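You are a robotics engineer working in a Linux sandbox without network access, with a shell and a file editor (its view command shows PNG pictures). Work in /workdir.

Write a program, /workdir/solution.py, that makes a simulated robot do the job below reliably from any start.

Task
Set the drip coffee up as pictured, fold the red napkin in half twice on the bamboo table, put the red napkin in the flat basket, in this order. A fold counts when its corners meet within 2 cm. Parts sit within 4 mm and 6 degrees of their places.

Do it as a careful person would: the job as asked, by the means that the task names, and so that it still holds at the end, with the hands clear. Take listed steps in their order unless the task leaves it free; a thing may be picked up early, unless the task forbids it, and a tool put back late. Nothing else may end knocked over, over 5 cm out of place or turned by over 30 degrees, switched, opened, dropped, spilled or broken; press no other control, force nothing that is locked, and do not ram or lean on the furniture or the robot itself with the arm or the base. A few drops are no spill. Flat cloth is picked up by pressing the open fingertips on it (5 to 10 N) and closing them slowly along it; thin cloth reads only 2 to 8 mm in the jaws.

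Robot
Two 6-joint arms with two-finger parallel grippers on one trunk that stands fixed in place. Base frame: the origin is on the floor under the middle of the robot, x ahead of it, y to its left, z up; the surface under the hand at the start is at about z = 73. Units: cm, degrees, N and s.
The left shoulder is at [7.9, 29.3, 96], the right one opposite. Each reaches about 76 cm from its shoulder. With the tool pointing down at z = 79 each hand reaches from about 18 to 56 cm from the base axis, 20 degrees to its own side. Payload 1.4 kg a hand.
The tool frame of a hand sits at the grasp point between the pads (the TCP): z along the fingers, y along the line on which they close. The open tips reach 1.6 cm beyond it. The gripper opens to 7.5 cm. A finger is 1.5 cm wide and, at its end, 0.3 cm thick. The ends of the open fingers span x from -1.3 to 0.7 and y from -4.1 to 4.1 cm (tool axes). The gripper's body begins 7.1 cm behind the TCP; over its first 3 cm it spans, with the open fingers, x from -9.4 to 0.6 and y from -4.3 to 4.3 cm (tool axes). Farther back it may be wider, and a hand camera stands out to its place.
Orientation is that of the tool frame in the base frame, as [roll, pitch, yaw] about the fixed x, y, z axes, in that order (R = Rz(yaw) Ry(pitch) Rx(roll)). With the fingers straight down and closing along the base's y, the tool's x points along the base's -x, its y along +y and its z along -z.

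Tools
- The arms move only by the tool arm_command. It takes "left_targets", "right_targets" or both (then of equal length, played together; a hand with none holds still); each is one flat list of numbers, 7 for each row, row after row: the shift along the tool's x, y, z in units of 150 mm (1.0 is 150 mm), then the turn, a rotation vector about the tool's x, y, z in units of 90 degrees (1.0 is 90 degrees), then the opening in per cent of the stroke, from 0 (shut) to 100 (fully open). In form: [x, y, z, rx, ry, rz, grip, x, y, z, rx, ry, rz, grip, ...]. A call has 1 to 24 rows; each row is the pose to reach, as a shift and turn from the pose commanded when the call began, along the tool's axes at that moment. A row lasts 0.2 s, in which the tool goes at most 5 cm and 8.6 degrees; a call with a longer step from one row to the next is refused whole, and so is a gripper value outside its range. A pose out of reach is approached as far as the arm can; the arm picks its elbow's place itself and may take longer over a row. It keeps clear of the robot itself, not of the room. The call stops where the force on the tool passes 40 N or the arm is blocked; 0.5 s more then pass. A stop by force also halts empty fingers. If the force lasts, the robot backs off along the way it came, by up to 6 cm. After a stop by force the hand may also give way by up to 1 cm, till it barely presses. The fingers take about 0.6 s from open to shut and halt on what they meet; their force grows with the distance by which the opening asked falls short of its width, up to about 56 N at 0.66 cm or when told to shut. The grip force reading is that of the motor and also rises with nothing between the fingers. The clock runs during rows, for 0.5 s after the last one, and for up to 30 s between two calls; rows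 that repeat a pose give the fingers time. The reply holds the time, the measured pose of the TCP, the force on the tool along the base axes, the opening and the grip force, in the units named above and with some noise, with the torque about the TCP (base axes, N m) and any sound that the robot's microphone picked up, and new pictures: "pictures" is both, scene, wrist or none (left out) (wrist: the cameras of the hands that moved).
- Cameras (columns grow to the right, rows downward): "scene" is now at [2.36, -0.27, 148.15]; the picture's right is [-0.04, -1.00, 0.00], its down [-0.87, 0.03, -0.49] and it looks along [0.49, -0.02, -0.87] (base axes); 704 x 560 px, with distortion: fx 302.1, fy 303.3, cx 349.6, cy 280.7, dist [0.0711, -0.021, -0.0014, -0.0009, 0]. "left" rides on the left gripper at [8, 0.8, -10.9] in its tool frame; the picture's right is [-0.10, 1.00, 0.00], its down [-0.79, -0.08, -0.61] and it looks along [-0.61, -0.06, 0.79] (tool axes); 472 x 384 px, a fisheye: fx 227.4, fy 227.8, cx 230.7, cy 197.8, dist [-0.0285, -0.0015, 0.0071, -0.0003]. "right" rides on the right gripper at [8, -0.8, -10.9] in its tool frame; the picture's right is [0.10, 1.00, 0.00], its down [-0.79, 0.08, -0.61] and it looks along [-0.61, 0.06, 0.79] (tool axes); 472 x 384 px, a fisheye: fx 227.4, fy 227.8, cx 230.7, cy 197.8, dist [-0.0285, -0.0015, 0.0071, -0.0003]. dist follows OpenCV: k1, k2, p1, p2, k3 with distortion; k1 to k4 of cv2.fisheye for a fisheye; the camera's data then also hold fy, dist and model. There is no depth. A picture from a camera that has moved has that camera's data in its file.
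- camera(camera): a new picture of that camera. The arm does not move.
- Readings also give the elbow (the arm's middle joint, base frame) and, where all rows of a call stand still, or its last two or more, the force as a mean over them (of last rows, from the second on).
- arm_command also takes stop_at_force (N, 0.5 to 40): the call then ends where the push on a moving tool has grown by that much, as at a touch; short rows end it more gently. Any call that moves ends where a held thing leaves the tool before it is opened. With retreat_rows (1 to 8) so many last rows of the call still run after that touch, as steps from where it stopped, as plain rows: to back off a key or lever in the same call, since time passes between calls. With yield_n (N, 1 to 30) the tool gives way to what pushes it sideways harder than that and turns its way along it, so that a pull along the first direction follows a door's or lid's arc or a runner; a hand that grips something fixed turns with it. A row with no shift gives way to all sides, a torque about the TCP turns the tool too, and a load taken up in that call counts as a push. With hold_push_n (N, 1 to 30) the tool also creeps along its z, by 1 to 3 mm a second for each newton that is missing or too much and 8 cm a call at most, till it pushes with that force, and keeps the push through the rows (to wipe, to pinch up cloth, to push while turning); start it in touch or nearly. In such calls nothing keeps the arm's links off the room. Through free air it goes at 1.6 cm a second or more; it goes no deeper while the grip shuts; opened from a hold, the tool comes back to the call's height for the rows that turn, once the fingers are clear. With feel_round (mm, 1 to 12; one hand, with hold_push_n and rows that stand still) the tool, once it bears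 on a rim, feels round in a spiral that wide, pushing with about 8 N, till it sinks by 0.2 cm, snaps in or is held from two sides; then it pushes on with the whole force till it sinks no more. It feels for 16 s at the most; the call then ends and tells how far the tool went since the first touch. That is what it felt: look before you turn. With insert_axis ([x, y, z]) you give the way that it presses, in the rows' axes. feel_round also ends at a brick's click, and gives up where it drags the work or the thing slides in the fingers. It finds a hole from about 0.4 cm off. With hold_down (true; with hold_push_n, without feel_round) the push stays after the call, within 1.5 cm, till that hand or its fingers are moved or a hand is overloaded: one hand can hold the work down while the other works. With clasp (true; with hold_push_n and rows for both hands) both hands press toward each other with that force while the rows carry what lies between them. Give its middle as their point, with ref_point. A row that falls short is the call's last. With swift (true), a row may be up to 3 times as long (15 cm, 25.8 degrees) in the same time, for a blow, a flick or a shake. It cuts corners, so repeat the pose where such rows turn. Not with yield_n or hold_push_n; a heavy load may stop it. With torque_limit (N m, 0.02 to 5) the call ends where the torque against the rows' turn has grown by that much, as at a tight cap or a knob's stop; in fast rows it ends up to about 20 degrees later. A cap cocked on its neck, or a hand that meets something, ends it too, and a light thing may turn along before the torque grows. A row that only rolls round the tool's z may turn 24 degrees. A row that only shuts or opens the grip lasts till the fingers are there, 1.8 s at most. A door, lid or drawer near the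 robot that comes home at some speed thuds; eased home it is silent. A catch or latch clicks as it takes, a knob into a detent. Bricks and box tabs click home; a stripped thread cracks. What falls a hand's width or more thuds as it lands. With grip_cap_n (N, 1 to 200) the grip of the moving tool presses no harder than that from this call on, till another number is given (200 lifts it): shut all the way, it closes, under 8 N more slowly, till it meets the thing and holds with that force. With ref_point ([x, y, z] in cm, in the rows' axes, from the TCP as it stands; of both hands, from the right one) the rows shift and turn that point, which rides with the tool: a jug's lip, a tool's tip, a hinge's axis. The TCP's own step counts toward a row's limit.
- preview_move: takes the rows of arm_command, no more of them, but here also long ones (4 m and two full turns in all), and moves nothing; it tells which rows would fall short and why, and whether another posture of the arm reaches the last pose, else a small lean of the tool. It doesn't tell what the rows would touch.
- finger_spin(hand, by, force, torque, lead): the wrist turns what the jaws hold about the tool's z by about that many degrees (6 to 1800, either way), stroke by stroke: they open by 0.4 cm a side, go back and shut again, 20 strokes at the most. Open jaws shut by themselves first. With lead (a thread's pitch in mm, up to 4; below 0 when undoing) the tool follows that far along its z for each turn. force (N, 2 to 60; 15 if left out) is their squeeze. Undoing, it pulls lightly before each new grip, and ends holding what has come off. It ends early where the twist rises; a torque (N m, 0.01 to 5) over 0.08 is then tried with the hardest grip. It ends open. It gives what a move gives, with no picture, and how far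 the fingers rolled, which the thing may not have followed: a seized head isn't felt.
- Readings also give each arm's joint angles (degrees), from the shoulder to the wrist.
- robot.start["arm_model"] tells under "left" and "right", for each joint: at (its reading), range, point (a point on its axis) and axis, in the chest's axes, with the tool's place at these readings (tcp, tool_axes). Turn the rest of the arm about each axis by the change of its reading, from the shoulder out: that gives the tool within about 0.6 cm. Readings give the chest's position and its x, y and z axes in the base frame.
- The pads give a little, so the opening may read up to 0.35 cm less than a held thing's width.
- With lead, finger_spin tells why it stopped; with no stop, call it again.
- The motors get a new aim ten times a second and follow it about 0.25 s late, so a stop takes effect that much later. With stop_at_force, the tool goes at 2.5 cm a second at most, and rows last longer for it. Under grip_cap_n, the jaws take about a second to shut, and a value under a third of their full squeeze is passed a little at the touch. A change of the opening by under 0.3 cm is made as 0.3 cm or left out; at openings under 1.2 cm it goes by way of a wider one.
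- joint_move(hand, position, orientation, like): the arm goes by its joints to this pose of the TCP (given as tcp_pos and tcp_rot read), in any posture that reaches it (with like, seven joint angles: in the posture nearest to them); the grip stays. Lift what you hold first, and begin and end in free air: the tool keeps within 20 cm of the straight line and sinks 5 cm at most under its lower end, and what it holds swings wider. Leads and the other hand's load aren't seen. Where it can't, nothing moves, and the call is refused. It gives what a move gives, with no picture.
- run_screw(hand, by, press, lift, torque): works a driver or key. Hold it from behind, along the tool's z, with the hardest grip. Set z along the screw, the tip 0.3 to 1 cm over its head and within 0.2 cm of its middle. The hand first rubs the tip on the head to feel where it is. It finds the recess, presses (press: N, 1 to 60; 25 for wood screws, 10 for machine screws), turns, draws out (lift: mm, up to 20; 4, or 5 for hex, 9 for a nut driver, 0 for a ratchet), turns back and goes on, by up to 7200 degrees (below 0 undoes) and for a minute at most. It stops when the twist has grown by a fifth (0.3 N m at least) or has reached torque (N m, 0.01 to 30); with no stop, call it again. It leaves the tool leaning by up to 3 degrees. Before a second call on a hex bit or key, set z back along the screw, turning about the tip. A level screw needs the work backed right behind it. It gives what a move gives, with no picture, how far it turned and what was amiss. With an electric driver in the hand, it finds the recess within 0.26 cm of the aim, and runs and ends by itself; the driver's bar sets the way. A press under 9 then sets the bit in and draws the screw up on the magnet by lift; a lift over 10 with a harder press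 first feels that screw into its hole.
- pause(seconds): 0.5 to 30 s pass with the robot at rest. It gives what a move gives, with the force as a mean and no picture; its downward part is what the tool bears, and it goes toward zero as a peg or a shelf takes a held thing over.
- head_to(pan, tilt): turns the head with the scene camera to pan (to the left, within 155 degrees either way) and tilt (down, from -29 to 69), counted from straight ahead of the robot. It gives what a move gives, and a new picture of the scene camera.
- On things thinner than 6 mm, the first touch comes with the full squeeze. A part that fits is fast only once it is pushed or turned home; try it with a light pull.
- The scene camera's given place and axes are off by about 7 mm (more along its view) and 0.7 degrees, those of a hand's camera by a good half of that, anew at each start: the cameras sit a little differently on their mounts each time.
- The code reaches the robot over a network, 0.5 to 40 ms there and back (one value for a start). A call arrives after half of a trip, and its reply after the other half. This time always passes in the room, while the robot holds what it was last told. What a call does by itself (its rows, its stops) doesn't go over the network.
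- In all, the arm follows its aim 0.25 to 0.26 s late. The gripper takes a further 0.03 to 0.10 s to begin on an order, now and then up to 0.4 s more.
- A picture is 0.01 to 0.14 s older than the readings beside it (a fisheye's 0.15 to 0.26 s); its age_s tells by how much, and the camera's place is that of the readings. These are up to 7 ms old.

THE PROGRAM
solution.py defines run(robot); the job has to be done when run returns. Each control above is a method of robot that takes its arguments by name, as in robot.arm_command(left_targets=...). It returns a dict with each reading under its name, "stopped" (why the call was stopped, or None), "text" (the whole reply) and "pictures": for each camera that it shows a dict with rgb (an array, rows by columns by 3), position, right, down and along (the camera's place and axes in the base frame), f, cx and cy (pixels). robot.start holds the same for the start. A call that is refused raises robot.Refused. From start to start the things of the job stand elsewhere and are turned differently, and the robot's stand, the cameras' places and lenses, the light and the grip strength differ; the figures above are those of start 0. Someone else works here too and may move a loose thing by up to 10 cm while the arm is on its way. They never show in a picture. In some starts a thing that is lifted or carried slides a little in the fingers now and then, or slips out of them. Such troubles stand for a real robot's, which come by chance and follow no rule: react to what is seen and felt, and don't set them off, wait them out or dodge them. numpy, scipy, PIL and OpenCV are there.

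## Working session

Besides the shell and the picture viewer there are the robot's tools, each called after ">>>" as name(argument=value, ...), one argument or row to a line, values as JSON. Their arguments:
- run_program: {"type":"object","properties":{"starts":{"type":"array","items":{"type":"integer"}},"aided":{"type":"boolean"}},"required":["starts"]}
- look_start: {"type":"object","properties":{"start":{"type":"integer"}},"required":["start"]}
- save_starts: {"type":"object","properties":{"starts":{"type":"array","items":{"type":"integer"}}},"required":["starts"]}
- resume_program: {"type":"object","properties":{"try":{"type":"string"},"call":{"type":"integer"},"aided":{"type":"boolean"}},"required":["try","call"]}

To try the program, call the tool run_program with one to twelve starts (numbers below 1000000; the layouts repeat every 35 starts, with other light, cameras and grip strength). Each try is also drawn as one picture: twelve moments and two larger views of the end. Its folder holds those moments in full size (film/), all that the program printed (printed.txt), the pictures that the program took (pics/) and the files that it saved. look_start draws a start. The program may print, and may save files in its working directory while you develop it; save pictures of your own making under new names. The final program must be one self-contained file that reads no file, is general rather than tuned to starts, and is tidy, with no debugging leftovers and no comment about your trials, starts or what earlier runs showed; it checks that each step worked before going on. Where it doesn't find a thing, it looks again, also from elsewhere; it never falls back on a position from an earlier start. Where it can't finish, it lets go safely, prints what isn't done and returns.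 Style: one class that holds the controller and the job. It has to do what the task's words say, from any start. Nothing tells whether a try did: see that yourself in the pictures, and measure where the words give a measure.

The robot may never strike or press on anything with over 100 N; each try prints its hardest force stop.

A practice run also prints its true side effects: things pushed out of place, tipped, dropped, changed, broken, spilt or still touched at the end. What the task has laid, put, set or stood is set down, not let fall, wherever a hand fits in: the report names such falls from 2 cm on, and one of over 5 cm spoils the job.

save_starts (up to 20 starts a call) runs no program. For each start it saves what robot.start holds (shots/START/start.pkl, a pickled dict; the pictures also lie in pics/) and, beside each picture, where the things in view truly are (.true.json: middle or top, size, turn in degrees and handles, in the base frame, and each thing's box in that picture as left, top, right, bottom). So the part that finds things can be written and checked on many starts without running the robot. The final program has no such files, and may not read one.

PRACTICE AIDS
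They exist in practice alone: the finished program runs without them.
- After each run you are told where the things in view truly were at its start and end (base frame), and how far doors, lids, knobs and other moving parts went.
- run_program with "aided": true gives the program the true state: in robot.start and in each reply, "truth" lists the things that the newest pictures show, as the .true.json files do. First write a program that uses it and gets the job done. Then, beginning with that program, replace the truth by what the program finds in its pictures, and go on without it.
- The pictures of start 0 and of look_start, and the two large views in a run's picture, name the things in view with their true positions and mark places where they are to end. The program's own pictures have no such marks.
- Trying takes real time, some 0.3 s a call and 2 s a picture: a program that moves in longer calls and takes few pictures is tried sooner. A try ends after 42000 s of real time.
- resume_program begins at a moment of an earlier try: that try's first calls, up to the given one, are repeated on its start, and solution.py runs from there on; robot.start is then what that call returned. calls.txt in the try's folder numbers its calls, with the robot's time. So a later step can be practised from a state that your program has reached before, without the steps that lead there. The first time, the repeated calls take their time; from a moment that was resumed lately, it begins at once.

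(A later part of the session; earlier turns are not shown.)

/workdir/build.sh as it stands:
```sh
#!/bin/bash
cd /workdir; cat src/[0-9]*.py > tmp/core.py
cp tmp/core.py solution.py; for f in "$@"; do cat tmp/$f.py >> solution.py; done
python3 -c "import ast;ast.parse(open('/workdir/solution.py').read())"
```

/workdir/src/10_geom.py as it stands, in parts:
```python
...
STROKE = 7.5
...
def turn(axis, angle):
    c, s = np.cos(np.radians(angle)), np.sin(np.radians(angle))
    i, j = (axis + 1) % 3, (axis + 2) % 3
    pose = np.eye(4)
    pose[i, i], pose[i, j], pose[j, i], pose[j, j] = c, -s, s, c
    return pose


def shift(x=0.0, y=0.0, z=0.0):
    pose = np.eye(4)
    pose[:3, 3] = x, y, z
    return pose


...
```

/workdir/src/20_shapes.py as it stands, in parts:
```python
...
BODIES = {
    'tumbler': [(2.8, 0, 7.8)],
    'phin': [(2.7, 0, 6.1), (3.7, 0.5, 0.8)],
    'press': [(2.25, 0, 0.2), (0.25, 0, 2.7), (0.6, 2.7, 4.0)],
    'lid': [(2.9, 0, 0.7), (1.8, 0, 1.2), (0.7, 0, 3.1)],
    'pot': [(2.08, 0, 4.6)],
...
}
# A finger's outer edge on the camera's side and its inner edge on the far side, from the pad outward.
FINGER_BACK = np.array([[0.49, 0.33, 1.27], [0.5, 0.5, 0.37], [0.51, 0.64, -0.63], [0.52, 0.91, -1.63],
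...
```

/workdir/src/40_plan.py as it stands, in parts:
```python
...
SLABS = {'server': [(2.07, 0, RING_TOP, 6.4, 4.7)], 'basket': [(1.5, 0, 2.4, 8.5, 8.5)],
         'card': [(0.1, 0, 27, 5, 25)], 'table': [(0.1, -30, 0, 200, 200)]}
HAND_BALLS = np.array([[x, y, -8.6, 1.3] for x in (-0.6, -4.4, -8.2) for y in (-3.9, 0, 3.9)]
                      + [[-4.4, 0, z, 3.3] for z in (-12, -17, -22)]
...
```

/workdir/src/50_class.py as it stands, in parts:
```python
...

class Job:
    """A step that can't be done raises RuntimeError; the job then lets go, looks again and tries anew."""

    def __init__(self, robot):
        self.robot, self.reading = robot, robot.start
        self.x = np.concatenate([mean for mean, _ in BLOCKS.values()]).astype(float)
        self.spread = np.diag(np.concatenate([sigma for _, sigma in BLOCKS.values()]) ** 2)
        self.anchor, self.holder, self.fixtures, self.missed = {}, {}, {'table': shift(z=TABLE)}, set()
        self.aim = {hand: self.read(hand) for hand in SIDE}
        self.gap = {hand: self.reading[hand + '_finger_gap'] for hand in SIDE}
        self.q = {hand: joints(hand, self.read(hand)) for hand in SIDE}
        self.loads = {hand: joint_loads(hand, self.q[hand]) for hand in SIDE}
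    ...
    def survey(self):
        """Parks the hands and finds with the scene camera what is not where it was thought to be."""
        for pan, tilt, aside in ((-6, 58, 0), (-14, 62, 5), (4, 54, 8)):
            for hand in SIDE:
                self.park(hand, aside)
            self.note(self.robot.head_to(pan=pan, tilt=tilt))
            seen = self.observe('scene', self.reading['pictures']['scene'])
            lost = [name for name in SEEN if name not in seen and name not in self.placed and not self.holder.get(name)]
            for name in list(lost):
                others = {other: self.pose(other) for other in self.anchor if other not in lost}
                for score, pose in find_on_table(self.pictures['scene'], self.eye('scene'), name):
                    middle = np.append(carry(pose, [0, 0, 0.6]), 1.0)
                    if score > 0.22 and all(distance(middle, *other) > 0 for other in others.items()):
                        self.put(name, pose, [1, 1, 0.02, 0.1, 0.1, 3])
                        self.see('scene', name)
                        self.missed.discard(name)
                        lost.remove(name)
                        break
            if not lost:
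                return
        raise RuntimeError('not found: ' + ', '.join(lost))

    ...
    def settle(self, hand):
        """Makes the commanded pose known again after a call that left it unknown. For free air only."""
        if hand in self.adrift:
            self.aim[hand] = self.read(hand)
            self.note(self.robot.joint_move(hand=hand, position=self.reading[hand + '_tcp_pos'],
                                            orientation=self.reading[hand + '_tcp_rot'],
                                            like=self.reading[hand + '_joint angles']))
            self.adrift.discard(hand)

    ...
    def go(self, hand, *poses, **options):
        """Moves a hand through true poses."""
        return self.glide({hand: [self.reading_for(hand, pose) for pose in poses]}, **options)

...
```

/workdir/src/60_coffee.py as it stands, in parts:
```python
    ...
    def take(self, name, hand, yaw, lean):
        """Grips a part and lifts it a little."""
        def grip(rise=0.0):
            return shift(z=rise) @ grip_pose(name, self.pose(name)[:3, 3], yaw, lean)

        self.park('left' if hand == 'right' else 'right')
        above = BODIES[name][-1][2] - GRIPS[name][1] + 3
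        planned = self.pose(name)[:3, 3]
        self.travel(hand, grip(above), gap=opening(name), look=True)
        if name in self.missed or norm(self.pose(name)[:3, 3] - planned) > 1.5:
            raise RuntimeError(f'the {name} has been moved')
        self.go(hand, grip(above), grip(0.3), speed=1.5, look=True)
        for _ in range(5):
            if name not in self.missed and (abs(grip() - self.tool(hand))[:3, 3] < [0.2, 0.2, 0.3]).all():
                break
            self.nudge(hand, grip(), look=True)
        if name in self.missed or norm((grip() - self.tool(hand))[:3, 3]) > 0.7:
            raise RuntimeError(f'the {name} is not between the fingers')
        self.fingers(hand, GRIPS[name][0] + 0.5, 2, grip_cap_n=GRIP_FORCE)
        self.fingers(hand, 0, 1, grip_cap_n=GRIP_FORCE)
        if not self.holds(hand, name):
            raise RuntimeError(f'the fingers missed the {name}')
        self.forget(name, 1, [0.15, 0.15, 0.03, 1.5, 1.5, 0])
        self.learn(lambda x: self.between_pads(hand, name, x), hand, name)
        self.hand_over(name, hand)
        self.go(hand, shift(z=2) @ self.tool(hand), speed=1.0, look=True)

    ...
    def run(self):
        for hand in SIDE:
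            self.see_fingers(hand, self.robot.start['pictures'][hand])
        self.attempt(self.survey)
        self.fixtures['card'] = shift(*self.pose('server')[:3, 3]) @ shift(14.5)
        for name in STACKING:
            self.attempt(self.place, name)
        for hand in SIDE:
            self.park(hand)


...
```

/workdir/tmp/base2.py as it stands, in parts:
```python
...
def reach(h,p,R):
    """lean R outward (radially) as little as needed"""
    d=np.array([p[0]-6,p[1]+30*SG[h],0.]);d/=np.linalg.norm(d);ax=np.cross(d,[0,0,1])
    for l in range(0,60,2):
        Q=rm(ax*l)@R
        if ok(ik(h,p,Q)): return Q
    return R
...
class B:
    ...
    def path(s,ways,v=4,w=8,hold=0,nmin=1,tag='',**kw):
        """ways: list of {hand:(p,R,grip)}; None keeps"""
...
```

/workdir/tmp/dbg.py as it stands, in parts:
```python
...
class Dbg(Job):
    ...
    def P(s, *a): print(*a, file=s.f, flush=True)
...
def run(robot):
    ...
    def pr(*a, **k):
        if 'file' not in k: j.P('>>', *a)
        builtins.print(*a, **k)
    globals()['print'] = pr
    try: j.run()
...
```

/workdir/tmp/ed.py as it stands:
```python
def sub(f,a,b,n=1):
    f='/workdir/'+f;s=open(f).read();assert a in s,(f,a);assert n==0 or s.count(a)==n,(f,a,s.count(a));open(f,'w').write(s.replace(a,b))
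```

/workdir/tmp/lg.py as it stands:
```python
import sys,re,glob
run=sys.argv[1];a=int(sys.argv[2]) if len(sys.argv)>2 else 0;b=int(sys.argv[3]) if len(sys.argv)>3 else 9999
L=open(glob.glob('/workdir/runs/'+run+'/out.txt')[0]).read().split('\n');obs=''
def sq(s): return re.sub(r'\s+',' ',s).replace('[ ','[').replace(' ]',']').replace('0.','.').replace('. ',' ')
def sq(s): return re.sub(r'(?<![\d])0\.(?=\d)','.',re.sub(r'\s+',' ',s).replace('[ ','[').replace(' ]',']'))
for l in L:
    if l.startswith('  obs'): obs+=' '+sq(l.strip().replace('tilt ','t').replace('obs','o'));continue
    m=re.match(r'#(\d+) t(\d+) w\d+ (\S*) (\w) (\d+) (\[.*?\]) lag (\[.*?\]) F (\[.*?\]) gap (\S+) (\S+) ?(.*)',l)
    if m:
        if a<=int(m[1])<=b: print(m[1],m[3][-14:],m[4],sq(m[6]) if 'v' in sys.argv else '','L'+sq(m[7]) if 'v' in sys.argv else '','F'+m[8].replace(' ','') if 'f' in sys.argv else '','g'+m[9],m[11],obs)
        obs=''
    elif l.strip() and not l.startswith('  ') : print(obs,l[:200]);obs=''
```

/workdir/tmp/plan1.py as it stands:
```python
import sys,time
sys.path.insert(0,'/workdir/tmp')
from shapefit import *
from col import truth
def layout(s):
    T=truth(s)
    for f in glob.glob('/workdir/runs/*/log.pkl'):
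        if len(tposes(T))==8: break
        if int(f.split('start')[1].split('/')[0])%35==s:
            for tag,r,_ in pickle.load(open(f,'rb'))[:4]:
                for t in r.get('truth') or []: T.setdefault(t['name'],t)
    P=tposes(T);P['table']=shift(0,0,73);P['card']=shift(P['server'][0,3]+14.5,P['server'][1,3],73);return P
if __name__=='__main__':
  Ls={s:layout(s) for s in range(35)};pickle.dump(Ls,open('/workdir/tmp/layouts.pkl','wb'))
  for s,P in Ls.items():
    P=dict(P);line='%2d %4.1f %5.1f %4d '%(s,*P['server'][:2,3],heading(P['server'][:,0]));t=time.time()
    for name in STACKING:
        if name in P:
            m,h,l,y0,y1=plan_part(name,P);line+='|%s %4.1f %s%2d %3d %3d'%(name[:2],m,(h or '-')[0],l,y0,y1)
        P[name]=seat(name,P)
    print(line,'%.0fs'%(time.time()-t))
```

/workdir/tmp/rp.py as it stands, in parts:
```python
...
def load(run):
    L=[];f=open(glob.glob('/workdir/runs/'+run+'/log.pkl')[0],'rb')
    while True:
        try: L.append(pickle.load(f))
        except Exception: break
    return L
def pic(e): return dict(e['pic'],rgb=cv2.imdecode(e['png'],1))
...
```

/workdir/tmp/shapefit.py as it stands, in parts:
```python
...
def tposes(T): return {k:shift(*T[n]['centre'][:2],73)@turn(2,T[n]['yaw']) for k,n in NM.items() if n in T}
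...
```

```bash
cd /workdir; python3 - <<'E'
import sys;sys.path.insert(0,'tmp')
from ed import sub
sub('src/40_plan.py',"'card': [(0.1, 0, 27, 5, 25)]","'card': [(0.1, 0, 31, 5, 28)]")
sub('src/40_plan.py',"HAND_BALLS = np","CARD = shift(8.3) @ turn(1, 28) @ shift(5)  # it leans back, close behind the server\nHAND_BALLS = np")
sub('src/60_coffee.py',"@ shift(14.5)","@ CARD")
sub('tmp/plan1.py',"shift(P['server'][0,3]+14.5,P['server'][1,3],73)","shift(P['server'][0,3],P['server'][1,3],73)@CARD")
sub('tmp/plan1.py',"        if len(tposes(T))==8: break\n","        if len(tposes(T))==8: break\n        if int(f[14:17])>9: continue\n")
E
./build.sh dbg; cd tmp; timeout 550 python3 plan1.py | cut -c1-19,98-150
```

```text
 0 54.8  -5.6  -92 29|po  4.0 r34  85  80|te  4.3 r30  20  33 3s
 1 61.7 -20.1  -80 13|po  3.7 r46 -47  55|te  4.2 r34   2  44 2s
 2 61.3  -5.0  -93 29|po  4.0 r46  44  58|te  4.4 r34  19  31 2s
 3 61.6 -13.7  -80 19|po  3.7 r46  34  51|te  4.3 r38  11  41 2s
 4 67.0  -5.0  -83 25|po  3.6 r54  40  37|te  4.3 r38  15  38 1s
 5 70.4 -15.0  -79 16|po -inf - 0   0   0|te  4.2 r42   3  38 1s
 6 56.1 -22.8  -94 12|po  4.0 r42 -53  72|te  4.2 r30  -3  33 2s
 7 51.9 -24.5  -72 11|po  4.0 r10 -66  -7|te  4.0 r34 -65  49 3s
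 8 50.9 -15.8  -81 21|po -inf r54   0  81|te  4.3 r38  35  41 3s
 9 64.5 -24.0  -90  9|po  3.7 r46  -6  41|te  4.3 r42  -2  31 2s
10 65.5  -5.9 -104 24|po  3.9 r46  20  46|te  4.3 r30  16  20 2s
11 55.7  -7.2  -81 28|po  3.9 r46  64  69|te  4.3 r38  19  40 3s
12 61.4 -17.6  -85 16|po  3.7 r46 -55  57|te  4.2 r26   4  47 2s
13 58.0  -4.6  -87 30|po  4.0 r42  47  70|te  4.4 r38  25  32 2s
14 59.5 -14.0  -90 20|po  3.9 r46  61  61|te  4.2 r26  59  42 2s
15 60.5  -4.2  -93 29|po  4.0 r46  50  59|te  4.3 r30  16  32 2s
16 65.5 -25.1  -95  8|po  3.8 r46  -4  39|te  4.3 r34  -1  30 2s
17 66.1 -21.6  -89 11|po  3.7 r50   4  33|te  4.3 r38   3  33 2s
18 67.1  -9.7  -75 21|po  1.9 r50  19  34|te  4.1 r38  13  44 1s
19 62.2 -14.0  -91 19|po  3.8 r46  68  60|te  4.2 r26  71  42 2s
20 54.5  -9.0  -90 26|po  4.0 r38  79  77|te  4.4 r38  21  29 3s
21 59.7 -15.0  -89 19|po  3.9 r42  26  60|te  4.3 r38   5  31 2s
22 64.7  -8.4  -95 23|po  3.9 r46  18  44|te  4.4 r38  16  27 2s
23 64.5 -23.6    3  6|po -inf - 0   0   0|te -inf - 0   0   0 2s
24 66.7 -19.1  -71 13|po  2.0 r50  -3  36|te  4.1 r42   3  45 2s
25 64.9 -10.9  -93 21|po  3.9 r46  12  42|te  4.4 r34  10  34 2s
26 55.0 -18.4  -89 17|po  3.7 r14 -71 -22|te  4.2 r30  46  38 2s
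27 66.2 -21.4   91  4|po  4.3 r38   2 -36|te  2.0 r50   3 -28 2s
28 61.9  -2.4   81 23|po  4.5 l34 -55 -57|te  2.6 l50 -47 -35 2s
29 50.4 -17.5  -91 20|po  3.8 r10  66 -20|te  4.2 r26  53  40 3s
30 65.9 -15.3  -85 17|po  3.7 r50  12  39|te  4.3 r38   0  39 2s
31 67.7 -15.9  -89 16|po  2.4 r46 -46  28|te  4.3 r34   3  39 1s
32 63.3 -13.0  -94 19|po  3.7 r42 -37  51|te  4.2 r22  61  43 2s
33 60.7 -21.8  -89 12|po  2.8 r38 -67  53|te  4.1 r26 -67  43 2s
34 60.2 -13.4  -90 20|po  3.9 r42  66  61|te  4.3 r34  10  33 2s
```

>>> run_program(
  starts=[41,49,1,56,44,47],
  aided=true,
)

```text
start 41: the program ran to its end; ended at 166 s after 63 calls; force stops 0; side effects: guest phin is still touched; picture: runs/014_start41/film.png
truly, at the start (base frame, cm): coffee server middle [56.1, -22.8, 73.9], turned -94.0 degrees; small tumbler middle [38.5, -13.8, 76.9], turned -152.0 degrees; phin cup middle [31.0, -23.6, 76.0], turned -172.0 degrees; phin press middle [29.7, -13.2, 75.0], turned -174.0 degrees; phin lid middle [42.5, -23.5, 74.5], turned -86.0 degrees; milk pot middle [33.9, -31.6, 75.3], turned -95.0 degrees; small tea cup middle [42.5, -32.3, 75.1], turned -91.0 degrees; red napkin middle [45.2, 7.6, 73.0], its own corners [[29.3, 23.1, 73.1], [29.8, -7.2, 73.1], [60.2, -7.3, 73.1], [59.6, 23.0, 73.1]], 100% lying open; bamboo table top [60.0, 21.5, 73.0], turned -90.0 degrees; guest basket top [42.6, -47.4, 73.4], turned -85.0 degrees; flat basket middle [42.6, -47.4, 74.2], turned -85.0 degrees
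truly, at the end (base frame, cm): coffee server middle [56.1, -22.8, 73.9], turned -94.0 degrees; small tumbler middle [56.5, -19.1, 78.1], turned -166.0 degrees; phin cup middle [25.3, -24.3, 80.8], turned 160.0 degrees; phin press middle [26.1, -21.4, 75.0], turned -173.0 degrees; phin lid middle [42.5, -23.5, 74.5], turned -86.0 degrees; milk pot middle [33.9, -31.6, 75.3], turned -95.0 degrees; small tea cup middle [42.5, -32.3, 75.1], turned -91.0 degrees; red napkin middle [45.2, 7.6, 73.0], its own corners [[29.3, 23.1, 73.1], [29.8, -7.2, 73.1], [60.2, -7.3, 73.1], [59.6, 23.0, 73.1]], 100% lying open; bamboo table top [60.0, 21.5, 73.0], turned -90.0 degrees; guest basket top [42.6, -47.4, 73.4], turned -85.0 degrees; flat basket middle [42.6, -47.4, 74.2], turned -85.0 degrees; teal t-shirt middle [51.6, 50.5, 73.2], its own corners (two of the hem, then the upper outer ends) [[29.7, 32.3, 73.2], [27.3, 65.5, 73.2], [61.3, 76.5, 73.3], [64.8, 26.2, 73.3]], the middle of its top edge [71.8, 52.0, 73.2], 100% lying open
the phin has been moved
the press is not between the fingers
the press has been moved
the press has been moved
the press has been moved
the press has been moved
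the press has been moved
in take
    raise RuntimeError(f'the {name} has been moved')
RuntimeError: the press has been moved

start 49: the program ran to its end; ended at 199 s after 88 calls; force stops 0; side effects: guest phin is still touched; picture: runs/014_start49/film.png
truly, at the start (base frame, cm): coffee server middle [59.5, -14.0, 73.9], turned -90.0 degrees; small tumbler middle [47.9, -6.4, 76.9], turned 82.0 degrees; phin cup middle [37.0, -13.8, 76.0], turned -106.0 degrees; phin press middle [39.7, -3.8, 75.0], turned -106.0 degrees; phin lid middle [47.8, -14.0, 74.5], turned -90.0 degrees; milk pot middle [32.9, -24.3, 75.3], turned 123.0 degrees; small tea cup middle [48.2, -22.9, 75.1], turned -89.0 degrees; red napkin middle [51.4, 17.6, 73.0], its own corners [[36.3, 33.9, 73.1], [35.2, 3.6, 73.1], [65.6, 2.0, 73.1], [66.6, 32.2, 73.1]], 100% lying open; bamboo table top [65.0, 31.5, 73.0], turned -90.0 degrees; guest basket top [51.1, -37.7, 73.4], turned -93.0 degrees; flat basket middle [51.1, -37.7, 74.2], turned -93.0 degrees
truly, at the end (base frame, cm): coffee server middle [59.5, -14.0, 73.9], turned -90.0 degrees; small tumbler middle [59.6, -10.2, 78.1], turned 72.0 degrees; phin cup middle [37.5, -3.9, 80.6], turned -85.0 degrees; phin press middle [38.4, -2.8, 75.0], turned -100.0 degrees; phin lid middle [47.8, -14.0, 74.5], turned -90.0 degrees; milk pot middle [32.9, -24.3, 75.3], turned 123.0 degrees; small tea cup middle [48.2, -22.9, 75.1], turned -89.0 degrees; red napkin middle [51.4, 17.6, 73.0], its own corners [[36.3, 33.9, 73.1], [35.2, 3.6, 73.1], [65.6, 2.0, 73.1], [66.6, 32.2, 73.1]], 100% lying open; bamboo table top [65.0, 31.5, 73.0], turned -90.0 degrees; guest basket top [51.1, -37.7, 73.4], turned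 -93.0 degrees; flat basket middle [51.1, -37.7, 74.2], turned -93.0 degrees; coffee leaflet middle [78.0, -21.7, 86.3], turned -88.0 degrees
the press is not between the fingers
the press is not between the fingers
the press has been moved
the press is not between the fingers
the press is not between the fingers
the press has been moved
in take
    raise RuntimeError(f'the {name} has been moved')
RuntimeError: the press has been moved

start 1: the program ran to its end; ended at 147 s after 57 calls; force stops 0; side effects: guest press on the floor; guest phin is still touched; picture: runs/014_start1/film.png
truly, at the start (base frame, cm): coffee server middle [61.7, -20.1, 73.9], turned -80.0 degrees; small tumbler middle [44.4, -10.0, 76.9], turned -99.0 degrees; phin cup middle [39.4, -19.6, 76.0], turned -87.0 degrees; phin press middle [34.0, -7.3, 75.0], turned -93.0 degrees; phin lid middle [48.2, -19.2, 74.5], turned -87.0 degrees; milk pot middle [39.4, -28.5, 75.3], turned -84.0 degrees; small tea cup middle [48.8, -27.9, 75.1], turned -84.0 degrees; red napkin middle [52.0, 11.3, 73.0], its own corners [[34.8, 25.3, 73.1], [38.0, -4.8, 73.1], [68.2, -2.1, 73.1], [65.0, 27.9, 73.1]], 100% lying open; bamboo table top [65.0, 26.5, 73.0], turned -90.0 degrees; guest basket top [48.1, -43.2, 73.4], turned -91.0 degrees; flat basket middle [48.1, -43.2, 74.2], turned -91.0 degrees
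truly, at the end (base frame, cm): coffee server middle [61.7, -20.1, 73.9], turned -80.0 degrees; small tumbler middle [61.2, -16.5, 78.1], turned -113.0 degrees; phin cup middle [26.2, -60.6, 79.8], turned -163.0 degrees; phin press middle [53.5, -11.8, 2.0], turned 21.0 degrees; phin lid middle [48.2, -19.2, 74.5], turned -87.0 degrees; milk pot middle [39.4, -28.5, 75.3], turned -84.0 degrees; small tea cup middle [48.8, -27.9, 75.1], turned -84.0 degrees; red napkin middle [52.0, 11.3, 73.0], its own corners [[34.8, 25.3, 73.1], [38.0, -4.8, 73.1], [68.2, -2.1, 73.1], [65.0, 27.9, 73.1]], 100% lying open; bamboo table top [65.0, 26.5, 73.0], turned -90.0 degrees; guest basket top [48.1, -43.2, 73.4], turned -91.0 degrees; flat basket middle [48.1, -43.2, 74.2], turned -91.0 degrees
the press is not between the fingers
the press has been moved
the press has been moved
the press has been moved
the press has been moved
the press has been moved
in take
    raise RuntimeError(f'the {name} has been moved')
RuntimeError: the press has been moved

start 56: the program ran to its end; ended at 150 s after 59 calls; force stops 0; side effects: guest press on the floor; guest phin is still touched; picture: runs/014_start56/film.png
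truly, at the start (base frame, cm): coffee server middle [59.7, -15.0, 73.9], turned -89.0 degrees; small tumbler middle [47.1, -10.2, 76.9], turned -113.0 degrees; phin cup middle [37.8, -18.5, 76.0], turned -93.0 degrees; phin press middle [36.2, -9.0, 75.0], turned 55.0 degrees; phin lid middle [47.8, -19.0, 74.5], turned -90.0 degrees; milk pot middle [37.2, -26.2, 75.3], turned -87.0 degrees; small tea cup middle [44.1, -26.6, 75.1], turned 98.0 degrees; red napkin middle [47.5, 12.2, 73.0], its own corners [[31.3, 27.3, 73.1], [32.4, -2.9, 73.1], [62.8, -2.3, 73.1], [61.6, 27.9, 73.1]], 100% lying open; bamboo table top [65.0, 26.5, 73.0], turned -90.0 degrees; guest basket top [47.9, -42.0, 73.4], turned -85.0 degrees; flat basket middle [47.9, -42.0, 74.2], turned -85.0 degrees
truly, at the end (base frame, cm): coffee server middle [59.7, -15.0, 73.9], turned -89.0 degrees; small tumbler middle [59.7, -11.4, 78.1], turned -117.0 degrees; phin cup middle [25.2, -59.8, 79.2], turned 171.0 degrees; phin press middle [-19.5, -23.5, 1.4], turned 131.0 degrees; phin lid middle [47.8, -19.0, 74.5], turned -90.0 degrees; milk pot middle [37.2, -26.2, 75.3], turned -87.0 degrees; small tea cup middle [44.1, -26.6, 75.1], turned 98.0 degrees; red napkin middle [47.5, 12.2, 73.0], its own corners [[31.3, 27.3, 73.1], [32.4, -2.9, 73.1], [62.8, -2.3, 73.1], [61.6, 27.9, 73.1]], 100% lying open; bamboo table top [65.0, 26.5, 73.0], turned -90.0 degrees; guest basket top [47.9, -42.0, 73.4], turned -85.0 degrees; flat basket middle [47.9, -42.0, 74.2], turned -85.0 degrees
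the press is not between the fingers
the press is not between the fingers
the press has been moved
the press has been moved
the press has been moved
the press has been moved
in take
    raise RuntimeError(f'the {name} has been moved')
RuntimeError: the press has been moved

start 44: the program ran to its end; ended at 127 s after 59 calls; force stops 0; side effects: none; picture: runs/014_start44/film.png
truly, at the start (base frame, cm): coffee server middle [64.5, -24.0, 73.9], turned -90.0 degrees; small tumbler middle [50.0, -13.8, 76.9], turned -97.0 degrees; phin cup middle [43.4, -23.8, 76.0], turned -170.0 degrees; phin press middle [40.1, -12.7, 75.0], turned -91.0 degrees; phin lid middle [52.5, -22.0, 74.5], turned -80.0 degrees; milk pot middle [40.1, -34.0, 75.3], turned -90.0 degrees; small tea cup middle [51.0, -32.2, 75.1], turned -83.0 degrees; red napkin middle [53.2, 6.3, 73.0], its own corners [[39.0, 23.4, 73.1], [36.3, -6.7, 73.1], [66.5, -10.1, 73.1], [69.2, 20.0, 73.1]], 100% lying open; bamboo table top [70.0, 21.5, 73.0], turned -90.0 degrees; guest basket top [54.0, -48.4, 73.4], turned -94.0 degrees; flat basket middle [54.0, -48.4, 74.2], turned -94.0 degrees
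truly, at the end (base frame, cm): coffee server middle [64.5, -24.0, 73.9], turned -90.0 degrees; small tumbler middle [64.6, -20.3, 78.1], turned -108.0 degrees; phin cup middle [41.7, -29.8, 76.2], turned 171.0 degrees; phin press middle [40.1, -12.7, 75.0], turned -91.0 degrees; phin lid middle [52.5, -22.0, 74.5], turned -80.0 degrees; milk pot middle [40.1, -34.2, 75.3], turned -91.0 degrees; small tea cup middle [51.0, -32.2, 75.1], turned -83.0 degrees; red napkin middle [53.2, 6.3, 73.0], its own corners [[39.0, 23.4, 73.1], [36.3, -6.7, 73.1], [66.5, -10.1, 73.1], [69.2, 20.0, 73.1]], 100% lying open; bamboo table top [70.0, 21.5, 73.0], turned -90.0 degrees; guest basket top [54.0, -48.4, 73.4], turned -94.0 degrees; flat basket middle [54.0, -48.4, 74.2], turned -94.0 degrees
the phin has been moved
the phin slipped out of the fingers
the phin has been moved
not found: phin
not found: phin
not found: phin
52, in survey
    raise RuntimeError('not found: ' + ', '.join(lost))
RuntimeError: not found: phin

start 47: the program ran to its end; ended at 148 s after 58 calls; force stops 0; side effects: guest press on the floor; guest phin is still touched; picture: runs/014_start47/film.png
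truly, at the start (base frame, cm): coffee server middle [61.4, -17.6, 73.9], turned -85.0 degrees; small tumbler middle [43.5, -9.9, 76.9], turned 165.0 degrees; phin cup middle [38.9, -18.8, 76.0], turned 0.0 degrees; phin press middle [32.5, -11.2, 75.0], turned -7.0 degrees; phin lid middle [47.8, -19.0, 74.5], turned -90.0 degrees; milk pot middle [34.2, -27.9, 75.3], turned 20.0 degrees; small tea cup middle [43.3, -27.2, 75.1], turned -78.0 degrees; red napkin middle [48.7, 11.4, 73.0], its own corners [[33.3, 27.4, 73.1], [32.8, -2.9, 73.1], [63.2, -3.9, 73.1], [63.6, 26.3, 73.1]], 100% lying open; bamboo table top [65.0, 26.5, 73.0], turned -90.0 degrees; guest basket top [46.0, -42.3, 73.4], turned -90.0 degrees; flat basket middle [46.0, -42.3, 74.2], turned -90.0 degrees
truly, at the end (base frame, cm): coffee server middle [61.4, -17.6, 73.9], turned -85.0 degrees; small tumbler middle [61.1, -13.9, 78.1], turned 154.0 degrees; phin cup middle [24.6, -60.2, 79.4], turned -79.0 degrees; phin press middle [48.6, -32.6, 2.0], turned -73.0 degrees; phin lid middle [47.8, -19.0, 74.5], turned -90.0 degrees; milk pot middle [34.2, -27.9, 75.3], turned 20.0 degrees; small tea cup middle [43.3, -27.2, 75.1], turned -78.0 degrees; red napkin middle [48.7, 11.4, 73.0], its own corners [[33.3, 27.4, 73.1], [32.8, -2.9, 73.1], [63.2, -3.9, 73.1], [63.6, 26.3, 73.1]], 100% lying open; bamboo table top [65.0, 26.5, 73.0], turned -90.0 degrees; guest basket top [46.0, -42.3, 73.4], turned -90.0 degrees; flat basket middle [46.0, -42.3, 74.2], turned -90.0 degrees
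the press is not between the fingers
the press has been moved
the press has been moved
the press has been moved
the press has been moved
the press has been moved
in take
    raise RuntimeError(f'the {name} has been moved')
RuntimeError: the press has been moved
```

```bash
cd /workdir; grep -n -B7 -A3 -m1 ">> the press" runs/014_start49/out.txt | cut -c1-10 >/dev/null; python3 tmp/lg.py 014_start49 32 46 v f | cut -c1-220 | grep -v "^ *>>" | head -18; python3 tmp/lg.py 014_start44 20 50 v| cut -c1-200 | grep -E "take|>>|slip" | head -20
```

```text
32 set_down>nudge r [58.25 -11.44 87.52] L[-.33 -.12 -.81] F[0.5,0.4,-0.3] g5.4   o23 r ser:97 phi:80 | phin off [-.08 -.07 .82] t.3 ERR [.07 .03 -.08] tt1
33 set_down>nudge r [58.45 -11.36 88.19] L[-.18 -.04 -.46] F[1.1,-0.3,-0.5] g5.4   o24 r ser:100 phi:80 | phin off [.17 .03 1.49] t.8 ERR [.09 .02 -.01] tt0
34 set_down>nudge r [58.37 -11.37 87.93] L[-.16 .04 -.4] F[0.7,-0.6,0.3] g5.4   o25 r ser:98 phi:76 | phin off [.07 0. 1.22] t.6 ERR [.11 .1 -.08] tt0
35 set_down>nudge r [58.33 -11.38 86.82] L[-.21 .05 -.61] F[0.7,1.0,0.0] g5.4   o26 r ser:98 phi:76 | phin off [.01 -.01 .11] t.4 ERR [.15 .09 .01] tt1
36 let_go>fingers r [58.39 -11.36 86.95] L[-.13 .03 -.45] F[-1.2,0.3,-0.6] g5.99  
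37 let_go>fingers r [58.58 -11.28 87.28] L[.04 .08 -.16] F[0.4,0.5,-0.3] g6.66   o27 r ser:100 phi:79 | phin off [-.02 -0. -.07] t.8 ERR [.1 .09 -.07] tt0
38 et_go>withdraw r [58.72 -11.23 86.96] L[-.05 .04 .35] F[-1.4,-0.6,-0.8] g6.66   o28 r ser:98 phi:79 | phin off [-.02 -0. -.07] t.9 ERR [.1 .1 -.07] tt0
39 take>travel r [39.15 -4.51 82.55] L[.32 .35 .98] F[-1.0,-0.4,2.9] g5.38   o29 r ser:93 phi?0 lid:91 pre:57 | press off [-19.73 6.88 -10.29] t.3 ERR [-19.43 6.87 -4.29] tt0
40 take r [41.91 -2.42 81.42] L[3. 2.42 3.97] F[-0.2,0.2,7.4] g5.33   o30 r ser:81 phi?6 lid:78 pre:81 | press off [-19.73 6.86 -10.29] t.3 ERR [-17.32 8.55 -4.99] tt0
41 take>nudge r [38.77 -4.72 81.09] L[.89 .58 .71] F[0.6,-0.2,1.5] g5.33   o31 r ser:89 phi?4 lid:89 pre!2/13 | press off [-19.74 6.83 -10.29] t.3 ERR [-17.13 8.63 -5.29] tt0
42 take>nudge r [38.78 -4.73 81.06] L[.78 .57 1.06] F[0.1,0.0,2.9] g5.33   o32 r ser:92 phi?8 lid:91 pre!2/15 | press off [-19.74 6.83 -10.28] t.3 ERR [-17.14 8.72 -5.28] tt0
43 take>nudge r [38.89 -4.63 81.02] L[.75 .56 1.01] F[-0.7,0.2,1.3] g5.33   o33 r ser:89 phi?8 lid:85 pre!2/21 | press off [-19.74 6.83 -10.28] t.3 ERR [-16.94 8.72 -5.38] tt0
44 take>nudge r [38.89 -4.63 81.02] L[.75 .57 1.09] F[0.3,0.3,1.7] g5.33   o34 r ser:90 phi?8 lid:89 pre!2/18 | press off [-19.74 6.82 -10.28] t.3 ERR [-16.94 8.72 -5.38] tt0
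45 take>nudge r [38.86 -4.62 81.01] L[.69 .58 1.1] F[-0.1,0.9,1.5] g5.33   o35 r ser:88 phi?13 lid:89 pre!5/15 | press off [-19.74 6.83 -10.28] t.3 ERR [-16.94 8.72 -5.38] tt0
 Traceback (most recent call last):
 RuntimeError: the press has been moved
 RuntimeError: the press has been moved
 END 88 15.120200691
20 take>travel r [42.86 -23.28 79.03] L[.94 .16 .77]  g7.48   o13 r phi!17/16 tea:84 pre:68 pot:71 tum?7 bas:65 | phin off [-21.14 -3.61 -8.45] t.3 ERR [3.97 -4.31 -.05] tt0
 >> the phin has been moved
23 take>travel r [37.7 -19.92 78.54] L[.19 -.01 .21]  g7.48   o14 s ser:96 phi!1/12 lid:92 tea:89 pre:83 pot:74 tum:66 bas:96 | phin off [-21.18 -3.62 -8.45] t.3 ERR [4.54 -4.22 .05] tt0 o15 r ser:89 
24 take r [37.37 -19.67 78.39] L[.07 -.04 -.01]  g7.48   o16 r ser:89 phi:93 lid:85 tea:80 pre:90 pot:90 | phin off [-25.71 .47 -8.41] t.2 ERR [-0. -.14 .09] tt0
25 take>fingers r [37.26 -19.66 78.33] L[-.03 -.03 -.08]  g5.8  
26 take>fingers r [37.24 -19.64 78.33] L[-.04 -.01 -.07]  g5.4  
27 take r [36.74 -19.76 79.74] L[-.41 -.12 -.56]  g5.4   o17 r ser:84 phi:88 lid:64 tea:86 pre:100 pot:92 | phin off [-26.26 .34 -7.01] t.5 ERR [.08 -.16 .09] tt1
 >> the phin slipped out of the fingers
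34 take>travel r [33.11 -63.36 78.51] L[.07 -.12 .28]  g7.46   o18 s ser:96 phi!26/29 lid:92 tea:84 pre:81 pot:60 tum:67 bas:95 | phin off [-26.37 .32 -8.42] t.2 ERR [-3.45 9.81 -.12] tt99 o19 r phi!1
 >> the phin has been moved
 o22 s ser:95 phi!2/18 lid:96 tea:91 pre:83 pot:54 tum:70 bas:87 | phin off [-30.3 -44.72 -8.41] t.2 ERR [-7.38 -35.22 -.11] tt99 >> not found: phin
 o25 s ser:96 phi!6/18 lid:92 tea:89 pre:83 pot:47 tum:72 bas:85 | phin off [-30.32 -44.69 -8.41] t.3 ERR [-7.41 -35.19 -.11] tt99 >> not found: phin
 o28 s ser:96 phi!13/14 lid:90 tea:89 pre:83 pot:58 tum:70 bas:89 | phin off [-30.35 -44.67 -8.41] t.3 ERR [-7.43 -35.17 -.11] tt99 >> not found: phin
 >> 52, in survey
```

```bash
cd /workdir; grep -E "left the tool" runs/01[14]*/out.txt | cut -c1-220; python3 - <<'E'
import sys;sys.path.insert(0,'tmp')
from ed import sub
sub('src/20_shapes.py',"# A finger's outer edge","HEIGHTS = {name: max(top for _, _, top in body) for name, body in BODIES.items()}\n# A finger's outer edge")
sub('src/60_coffee.py',"BODIES[name][-1][2]","HEIGHTS[name]",0)
E
./build.sh dbg; python3 tmp/rp.py 014_start44 phin 5 45 18r 22r 25r; cp tmp/a.png tmp/b.png; python3 - <<'E'
import cv2,numpy as np,sys
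sys.path.insert(0,'/workdir/tmp')
from rp import *
L=load('014_start44');a=pic(L[18])['rgb'][...,::-1];b=pic(L[19])['rgb'][...,::-1]
cv2.imwrite('/workdir/tmp/a.png',np.hstack([cv2.resize(a[170:330,330:530],None,fx=3,fy=3,interpolation=cv2.INTER_CUBIC),cv2.resize(b,(590,480))]))
print(L[18]['state']['truth']['phin cup'])
E
```

```text
runs/011_start1/out.txt:#63 t118 w368 set_down>travel r 23 [ 38.38 -20.01  87.8 ] lag [0. 0. 0.] F [-0.6, -0.2, 0.0] gap 1.6 0.0 stopped in row 6 (right hand): the held thing left the tool; the comma
runs/014_start44/out.txt:#28 t70 w209 set_down>travel r 25 [ 36.67 -19.77  88.71] lag [0. 0. 0.] F [-0.2, -0.1, -0.9] gap 1.81 0.1 stopped in row 7 (right hand): the held thing left the tool; the commanded pose is now th
{'name': 'phin cup', 'centre': [41.7, -29.8, 76.2], 'size': [7.3, 7.3, 6.1], 'yaw': 171.0, 'tilt': 99, 'foot_top_z': [70.7, 81.8]}
```

View /workdir/tmp/a.png

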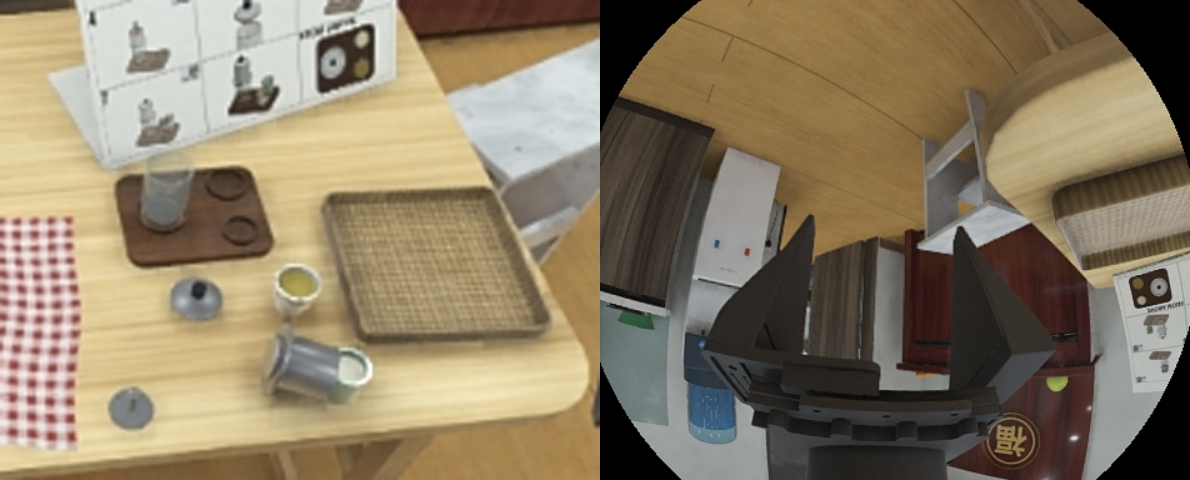

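```bash
cd /workdir; python3 - <<'E'
import sys;sys.path.insert(0,'tmp')
from ed import sub
f='src/50_class.py'
sub(f,"\n\n\nclass Job","\n# The score that a search's find has to reach.\nFOUND = {'server': 0.5, 'phin': 0.35, 'lid': 0.45, 'tea': 0.18, 'press': 0.38, 'pot': 0.25, 'tumbler': 0.24, 'basket': 0.38}\n\n\nclass Job")
sub(f,"score > 0.22 and","score > FOUND[name] and")
sub(f,"""        if hand in self.adrift:
            self.go(hand, way.pop(0))
            self.settle(hand)
""","""        if hand in self.adrift or options.get('gap', STROKE) < gap - 0.1:
            self.go(hand, way.pop(0))
            self.settle(hand)
""")
sub('tmp/dbg.py',"        builtins.print(*a, **k)\n","        else: builtins.print(*a, **k)\n")
E
./build.sh dbg
```

```text
(no output)
```

>>> run_program(
  starts=[41,49,56,47],
  aided=true,
)

```text
start 41: the program ran to its end; ended at 378 s after 156 calls; force stops 0; side effects: none; picture: runs/015_start41/film.png
truly, at the start (base frame, cm): coffee server middle [56.1, -22.8, 73.9], turned -94.0 degrees; small tumbler middle [38.5, -13.8, 76.9], turned -152.0 degrees; phin cup middle [31.0, -23.6, 76.0], turned -172.0 degrees; phin press middle [29.7, -13.2, 75.0], turned -174.0 degrees; phin lid middle [42.5, -23.5, 74.5], turned -86.0 degrees; milk pot middle [33.9, -31.6, 75.3], turned -95.0 degrees; small tea cup middle [42.5, -32.3, 75.1], turned -91.0 degrees; red napkin middle [45.2, 7.6, 73.0], its own corners [[29.3, 23.1, 73.1], [29.8, -7.2, 73.1], [60.2, -7.3, 73.1], [59.6, 23.0, 73.1]], 100% lying open; bamboo table top [60.0, 21.5, 73.0], turned -90.0 degrees; guest basket top [42.6, -47.4, 73.4], turned -85.0 degrees; flat basket middle [42.6, -47.4, 74.2], turned -85.0 degrees
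truly, at the end (base frame, cm): coffee server middle [56.2, -22.8, 73.9], turned -94.0 degrees; small tumbler middle [56.4, -19.0, 78.1], turned -166.0 degrees; phin cup middle [56.5, -18.9, 84.5], turned 136.0 degrees; phin press middle [56.3, -19.0, 85.4], turned 133.0 degrees; phin lid middle [56.4, -18.9, 88.4], turned -83.0 degrees; milk pot middle [59.4, -27.8, 76.5], turned 19.0 degrees; small tea cup middle [52.4, -27.3, 76.3], turned -55.0 degrees; red napkin middle [45.2, 7.6, 73.0], its own corners [[29.3, 23.1, 73.1], [29.8, -7.2, 73.1], [60.2, -7.3, 73.1], [59.6, 23.0, 73.1]], 100% lying open; bamboo table top [60.0, 21.5, 73.0], turned -90.0 degrees; guest basket top [42.6, -47.4, 73.4], turned -85.0 degrees; flat basket middle [42.6, -47.4, 74.2], turned -85.0 degrees; teal t-shirt middle [51.6, 50.5, 73.2], its own corners (two of the hem, then the upper outer ends) [[29.7, 32.3, 73.2], [27.3, 65.5, 73.2], [61.3, 76.5, 73.3], [64.8, 26.2, 73.3]], the middle of its top edge [71.8, 52.0, 73.2], 100% lying open

start 49: the program ran to its end; ended at 321 s after 139 calls; force stops 0; side effects: none; picture: runs/015_start49/film.png
truly, at the start (base frame, cm): coffee server middle [59.5, -14.0, 73.9], turned -90.0 degrees; small tumbler middle [47.9, -6.4, 76.9], turned 82.0 degrees; phin cup middle [37.0, -13.8, 76.0], turned -106.0 degrees; phin press middle [39.7, -3.8, 75.0], turned -106.0 degrees; phin lid middle [47.8, -14.0, 74.5], turned -90.0 degrees; milk pot middle [32.9, -24.3, 75.3], turned 123.0 degrees; small tea cup middle [48.2, -22.9, 75.1], turned -89.0 degrees; red napkin middle [51.4, 17.6, 73.0], its own corners [[36.3, 33.9, 73.1], [35.2, 3.6, 73.1], [65.6, 2.0, 73.1], [66.6, 32.2, 73.1]], 100% lying open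; bamboo table top [65.0, 31.5, 73.0], turned -90.0 degrees; guest basket top [51.1, -37.7, 73.4], turned -93.0 degrees; flat basket middle [51.1, -37.7, 74.2], turned -93.0 degrees
truly, at the end (base frame, cm): coffee server middle [59.6, -14.0, 73.9], turned -90.0 degrees; small tumbler middle [59.7, -10.2, 78.1], turned 71.0 degrees; phin cup middle [59.8, -10.2, 84.5], turned -113.0 degrees; phin press middle [59.9, -10.2, 85.4], turned -123.0 degrees; phin lid middle [59.8, -10.1, 88.4], turned -103.0 degrees; milk pot middle [63.2, -18.8, 76.5], turned 131.0 degrees; small tea cup middle [55.9, -18.9, 76.3], turned -115.0 degrees; red napkin middle [51.4, 17.6, 73.0], its own corners [[36.3, 33.9, 73.1], [35.2, 3.6, 73.1], [65.6, 2.0, 73.1], [66.6, 32.2, 73.1]], 100% lying open; bamboo table top [65.0, 31.5, 73.0], turned -90.0 degrees; guest basket top [51.1, -37.7, 73.4], turned -93.0 degrees; flat basket middle [51.1, -37.7, 74.2], turned -93.0 degrees

start 56: the program ran to its end; ended at 274 s after 128 calls; force stops 0; side effects: none; picture: runs/015_start56/film.png
truly, at the start (base frame, cm): coffee server middle [59.7, -15.0, 73.9], turned -89.0 degrees; small tumbler middle [47.1, -10.2, 76.9], turned -113.0 degrees; phin cup middle [37.8, -18.5, 76.0], turned -93.0 degrees; phin press middle [36.2, -9.0, 75.0], turned 55.0 degrees; phin lid middle [47.8, -19.0, 74.5], turned -90.0 degrees; milk pot middle [37.2, -26.2, 75.3], turned -87.0 degrees; small tea cup middle [44.1, -26.6, 75.1], turned 98.0 degrees; red napkin middle [47.5, 12.2, 73.0], its own corners [[31.3, 27.3, 73.1], [32.4, -2.9, 73.1], [62.8, -2.3, 73.1], [61.6, 27.9, 73.1]], 100% lying open; bamboo table top [65.0, 26.5, 73.0], turned -90.0 degrees;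 guest basket top [47.9, -42.0, 73.4], turned -85.0 degrees; flat basket middle [47.9, -42.0, 74.2], turned -85.0 degrees
truly, at the end (base frame, cm): coffee server middle [59.7, -15.0, 73.9], turned -89.0 degrees; small tumbler middle [59.7, -11.4, 78.1], turned -117.0 degrees; phin cup middle [59.6, -11.4, 84.5], turned -133.0 degrees; phin press middle [59.7, -11.3, 85.4], turned 39.0 degrees; phin lid middle [59.6, -11.3, 88.4], turned -85.0 degrees; milk pot middle [63.4, -19.7, 76.5], turned -43.0 degrees; small tea cup middle [56.3, -19.8, 76.3], turned 134.0 degrees; red napkin middle [47.5, 12.2, 73.0], its own corners [[31.3, 27.3, 73.1], [32.4, -2.9, 73.1], [62.8, -2.3, 73.1], [61.6, 27.9, 73.1]], 100% lying open; bamboo table top [65.0, 26.5, 73.0], turned -90.0 degrees; guest basket top [47.9, -42.0, 73.4], turned -85.0 degrees; flat basket middle [47.9, -42.0, 74.2], turned -85.0 degrees

start 47: the program ran to its end; ended at 352 s after 152 calls; force stops 0; side effects: none; picture: runs/015_start47/film.png
truly, at the start (base frame, cm): coffee server middle [61.4, -17.6, 73.9], turned -85.0 degrees; small tumbler middle [43.5, -9.9, 76.9], turned 165.0 degrees; phin cup middle [38.9, -18.8, 76.0], turned 0.0 degrees; phin press middle [32.5, -11.2, 75.0], turned -7.0 degrees; phin lid middle [47.8, -19.0, 74.5], turned -90.0 degrees; milk pot middle [34.2, -27.9, 75.3], turned 20.0 degrees; small tea cup middle [43.3, -27.2, 75.1], turned -78.0 degrees; red napkin middle [48.7, 11.4, 73.0], its own corners [[33.3, 27.4, 73.1], [32.8, -2.9, 73.1], [63.2, -3.9, 73.1], [63.6, 26.3, 73.1]], 100% lying open; bamboo table top [65.0, 26.5, 73.0], turned -90.0 degrees; guest basket top [46.0, -42.3, 73.4], turned -90.0 degrees; flat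 basket middle [46.0, -42.3, 74.2], turned -90.0 degrees
truly, at the end (base frame, cm): coffee server middle [61.4, -17.5, 73.9], turned -85.0 degrees; small tumbler middle [61.2, -13.7, 78.1], turned 155.0 degrees; phin cup middle [61.3, -13.7, 84.5], turned -14.0 degrees; phin press middle [61.3, -13.6, 85.4], turned -56.0 degrees; phin lid middle [61.4, -13.6, 88.4], turned -101.0 degrees; milk pot middle [65.4, -22.0, 76.5], turned 133.0 degrees; small tea cup middle [58.3, -22.6, 76.3], turned -34.0 degrees; red napkin middle [48.7, 11.4, 73.0], its own corners [[33.3, 27.4, 73.1], [32.8, -2.9, 73.1], [63.2, -3.9, 73.1], [63.6, 26.3, 73.1]], 100% lying open; bamboo table top [65.0, 26.5, 73.0], turned -90.0 degrees; guest basket top [46.0, -42.3, 73.4], turned -90.0 degrees; flat basket middle [46.0, -42.3, 74.2], turned -90.0 degrees
```

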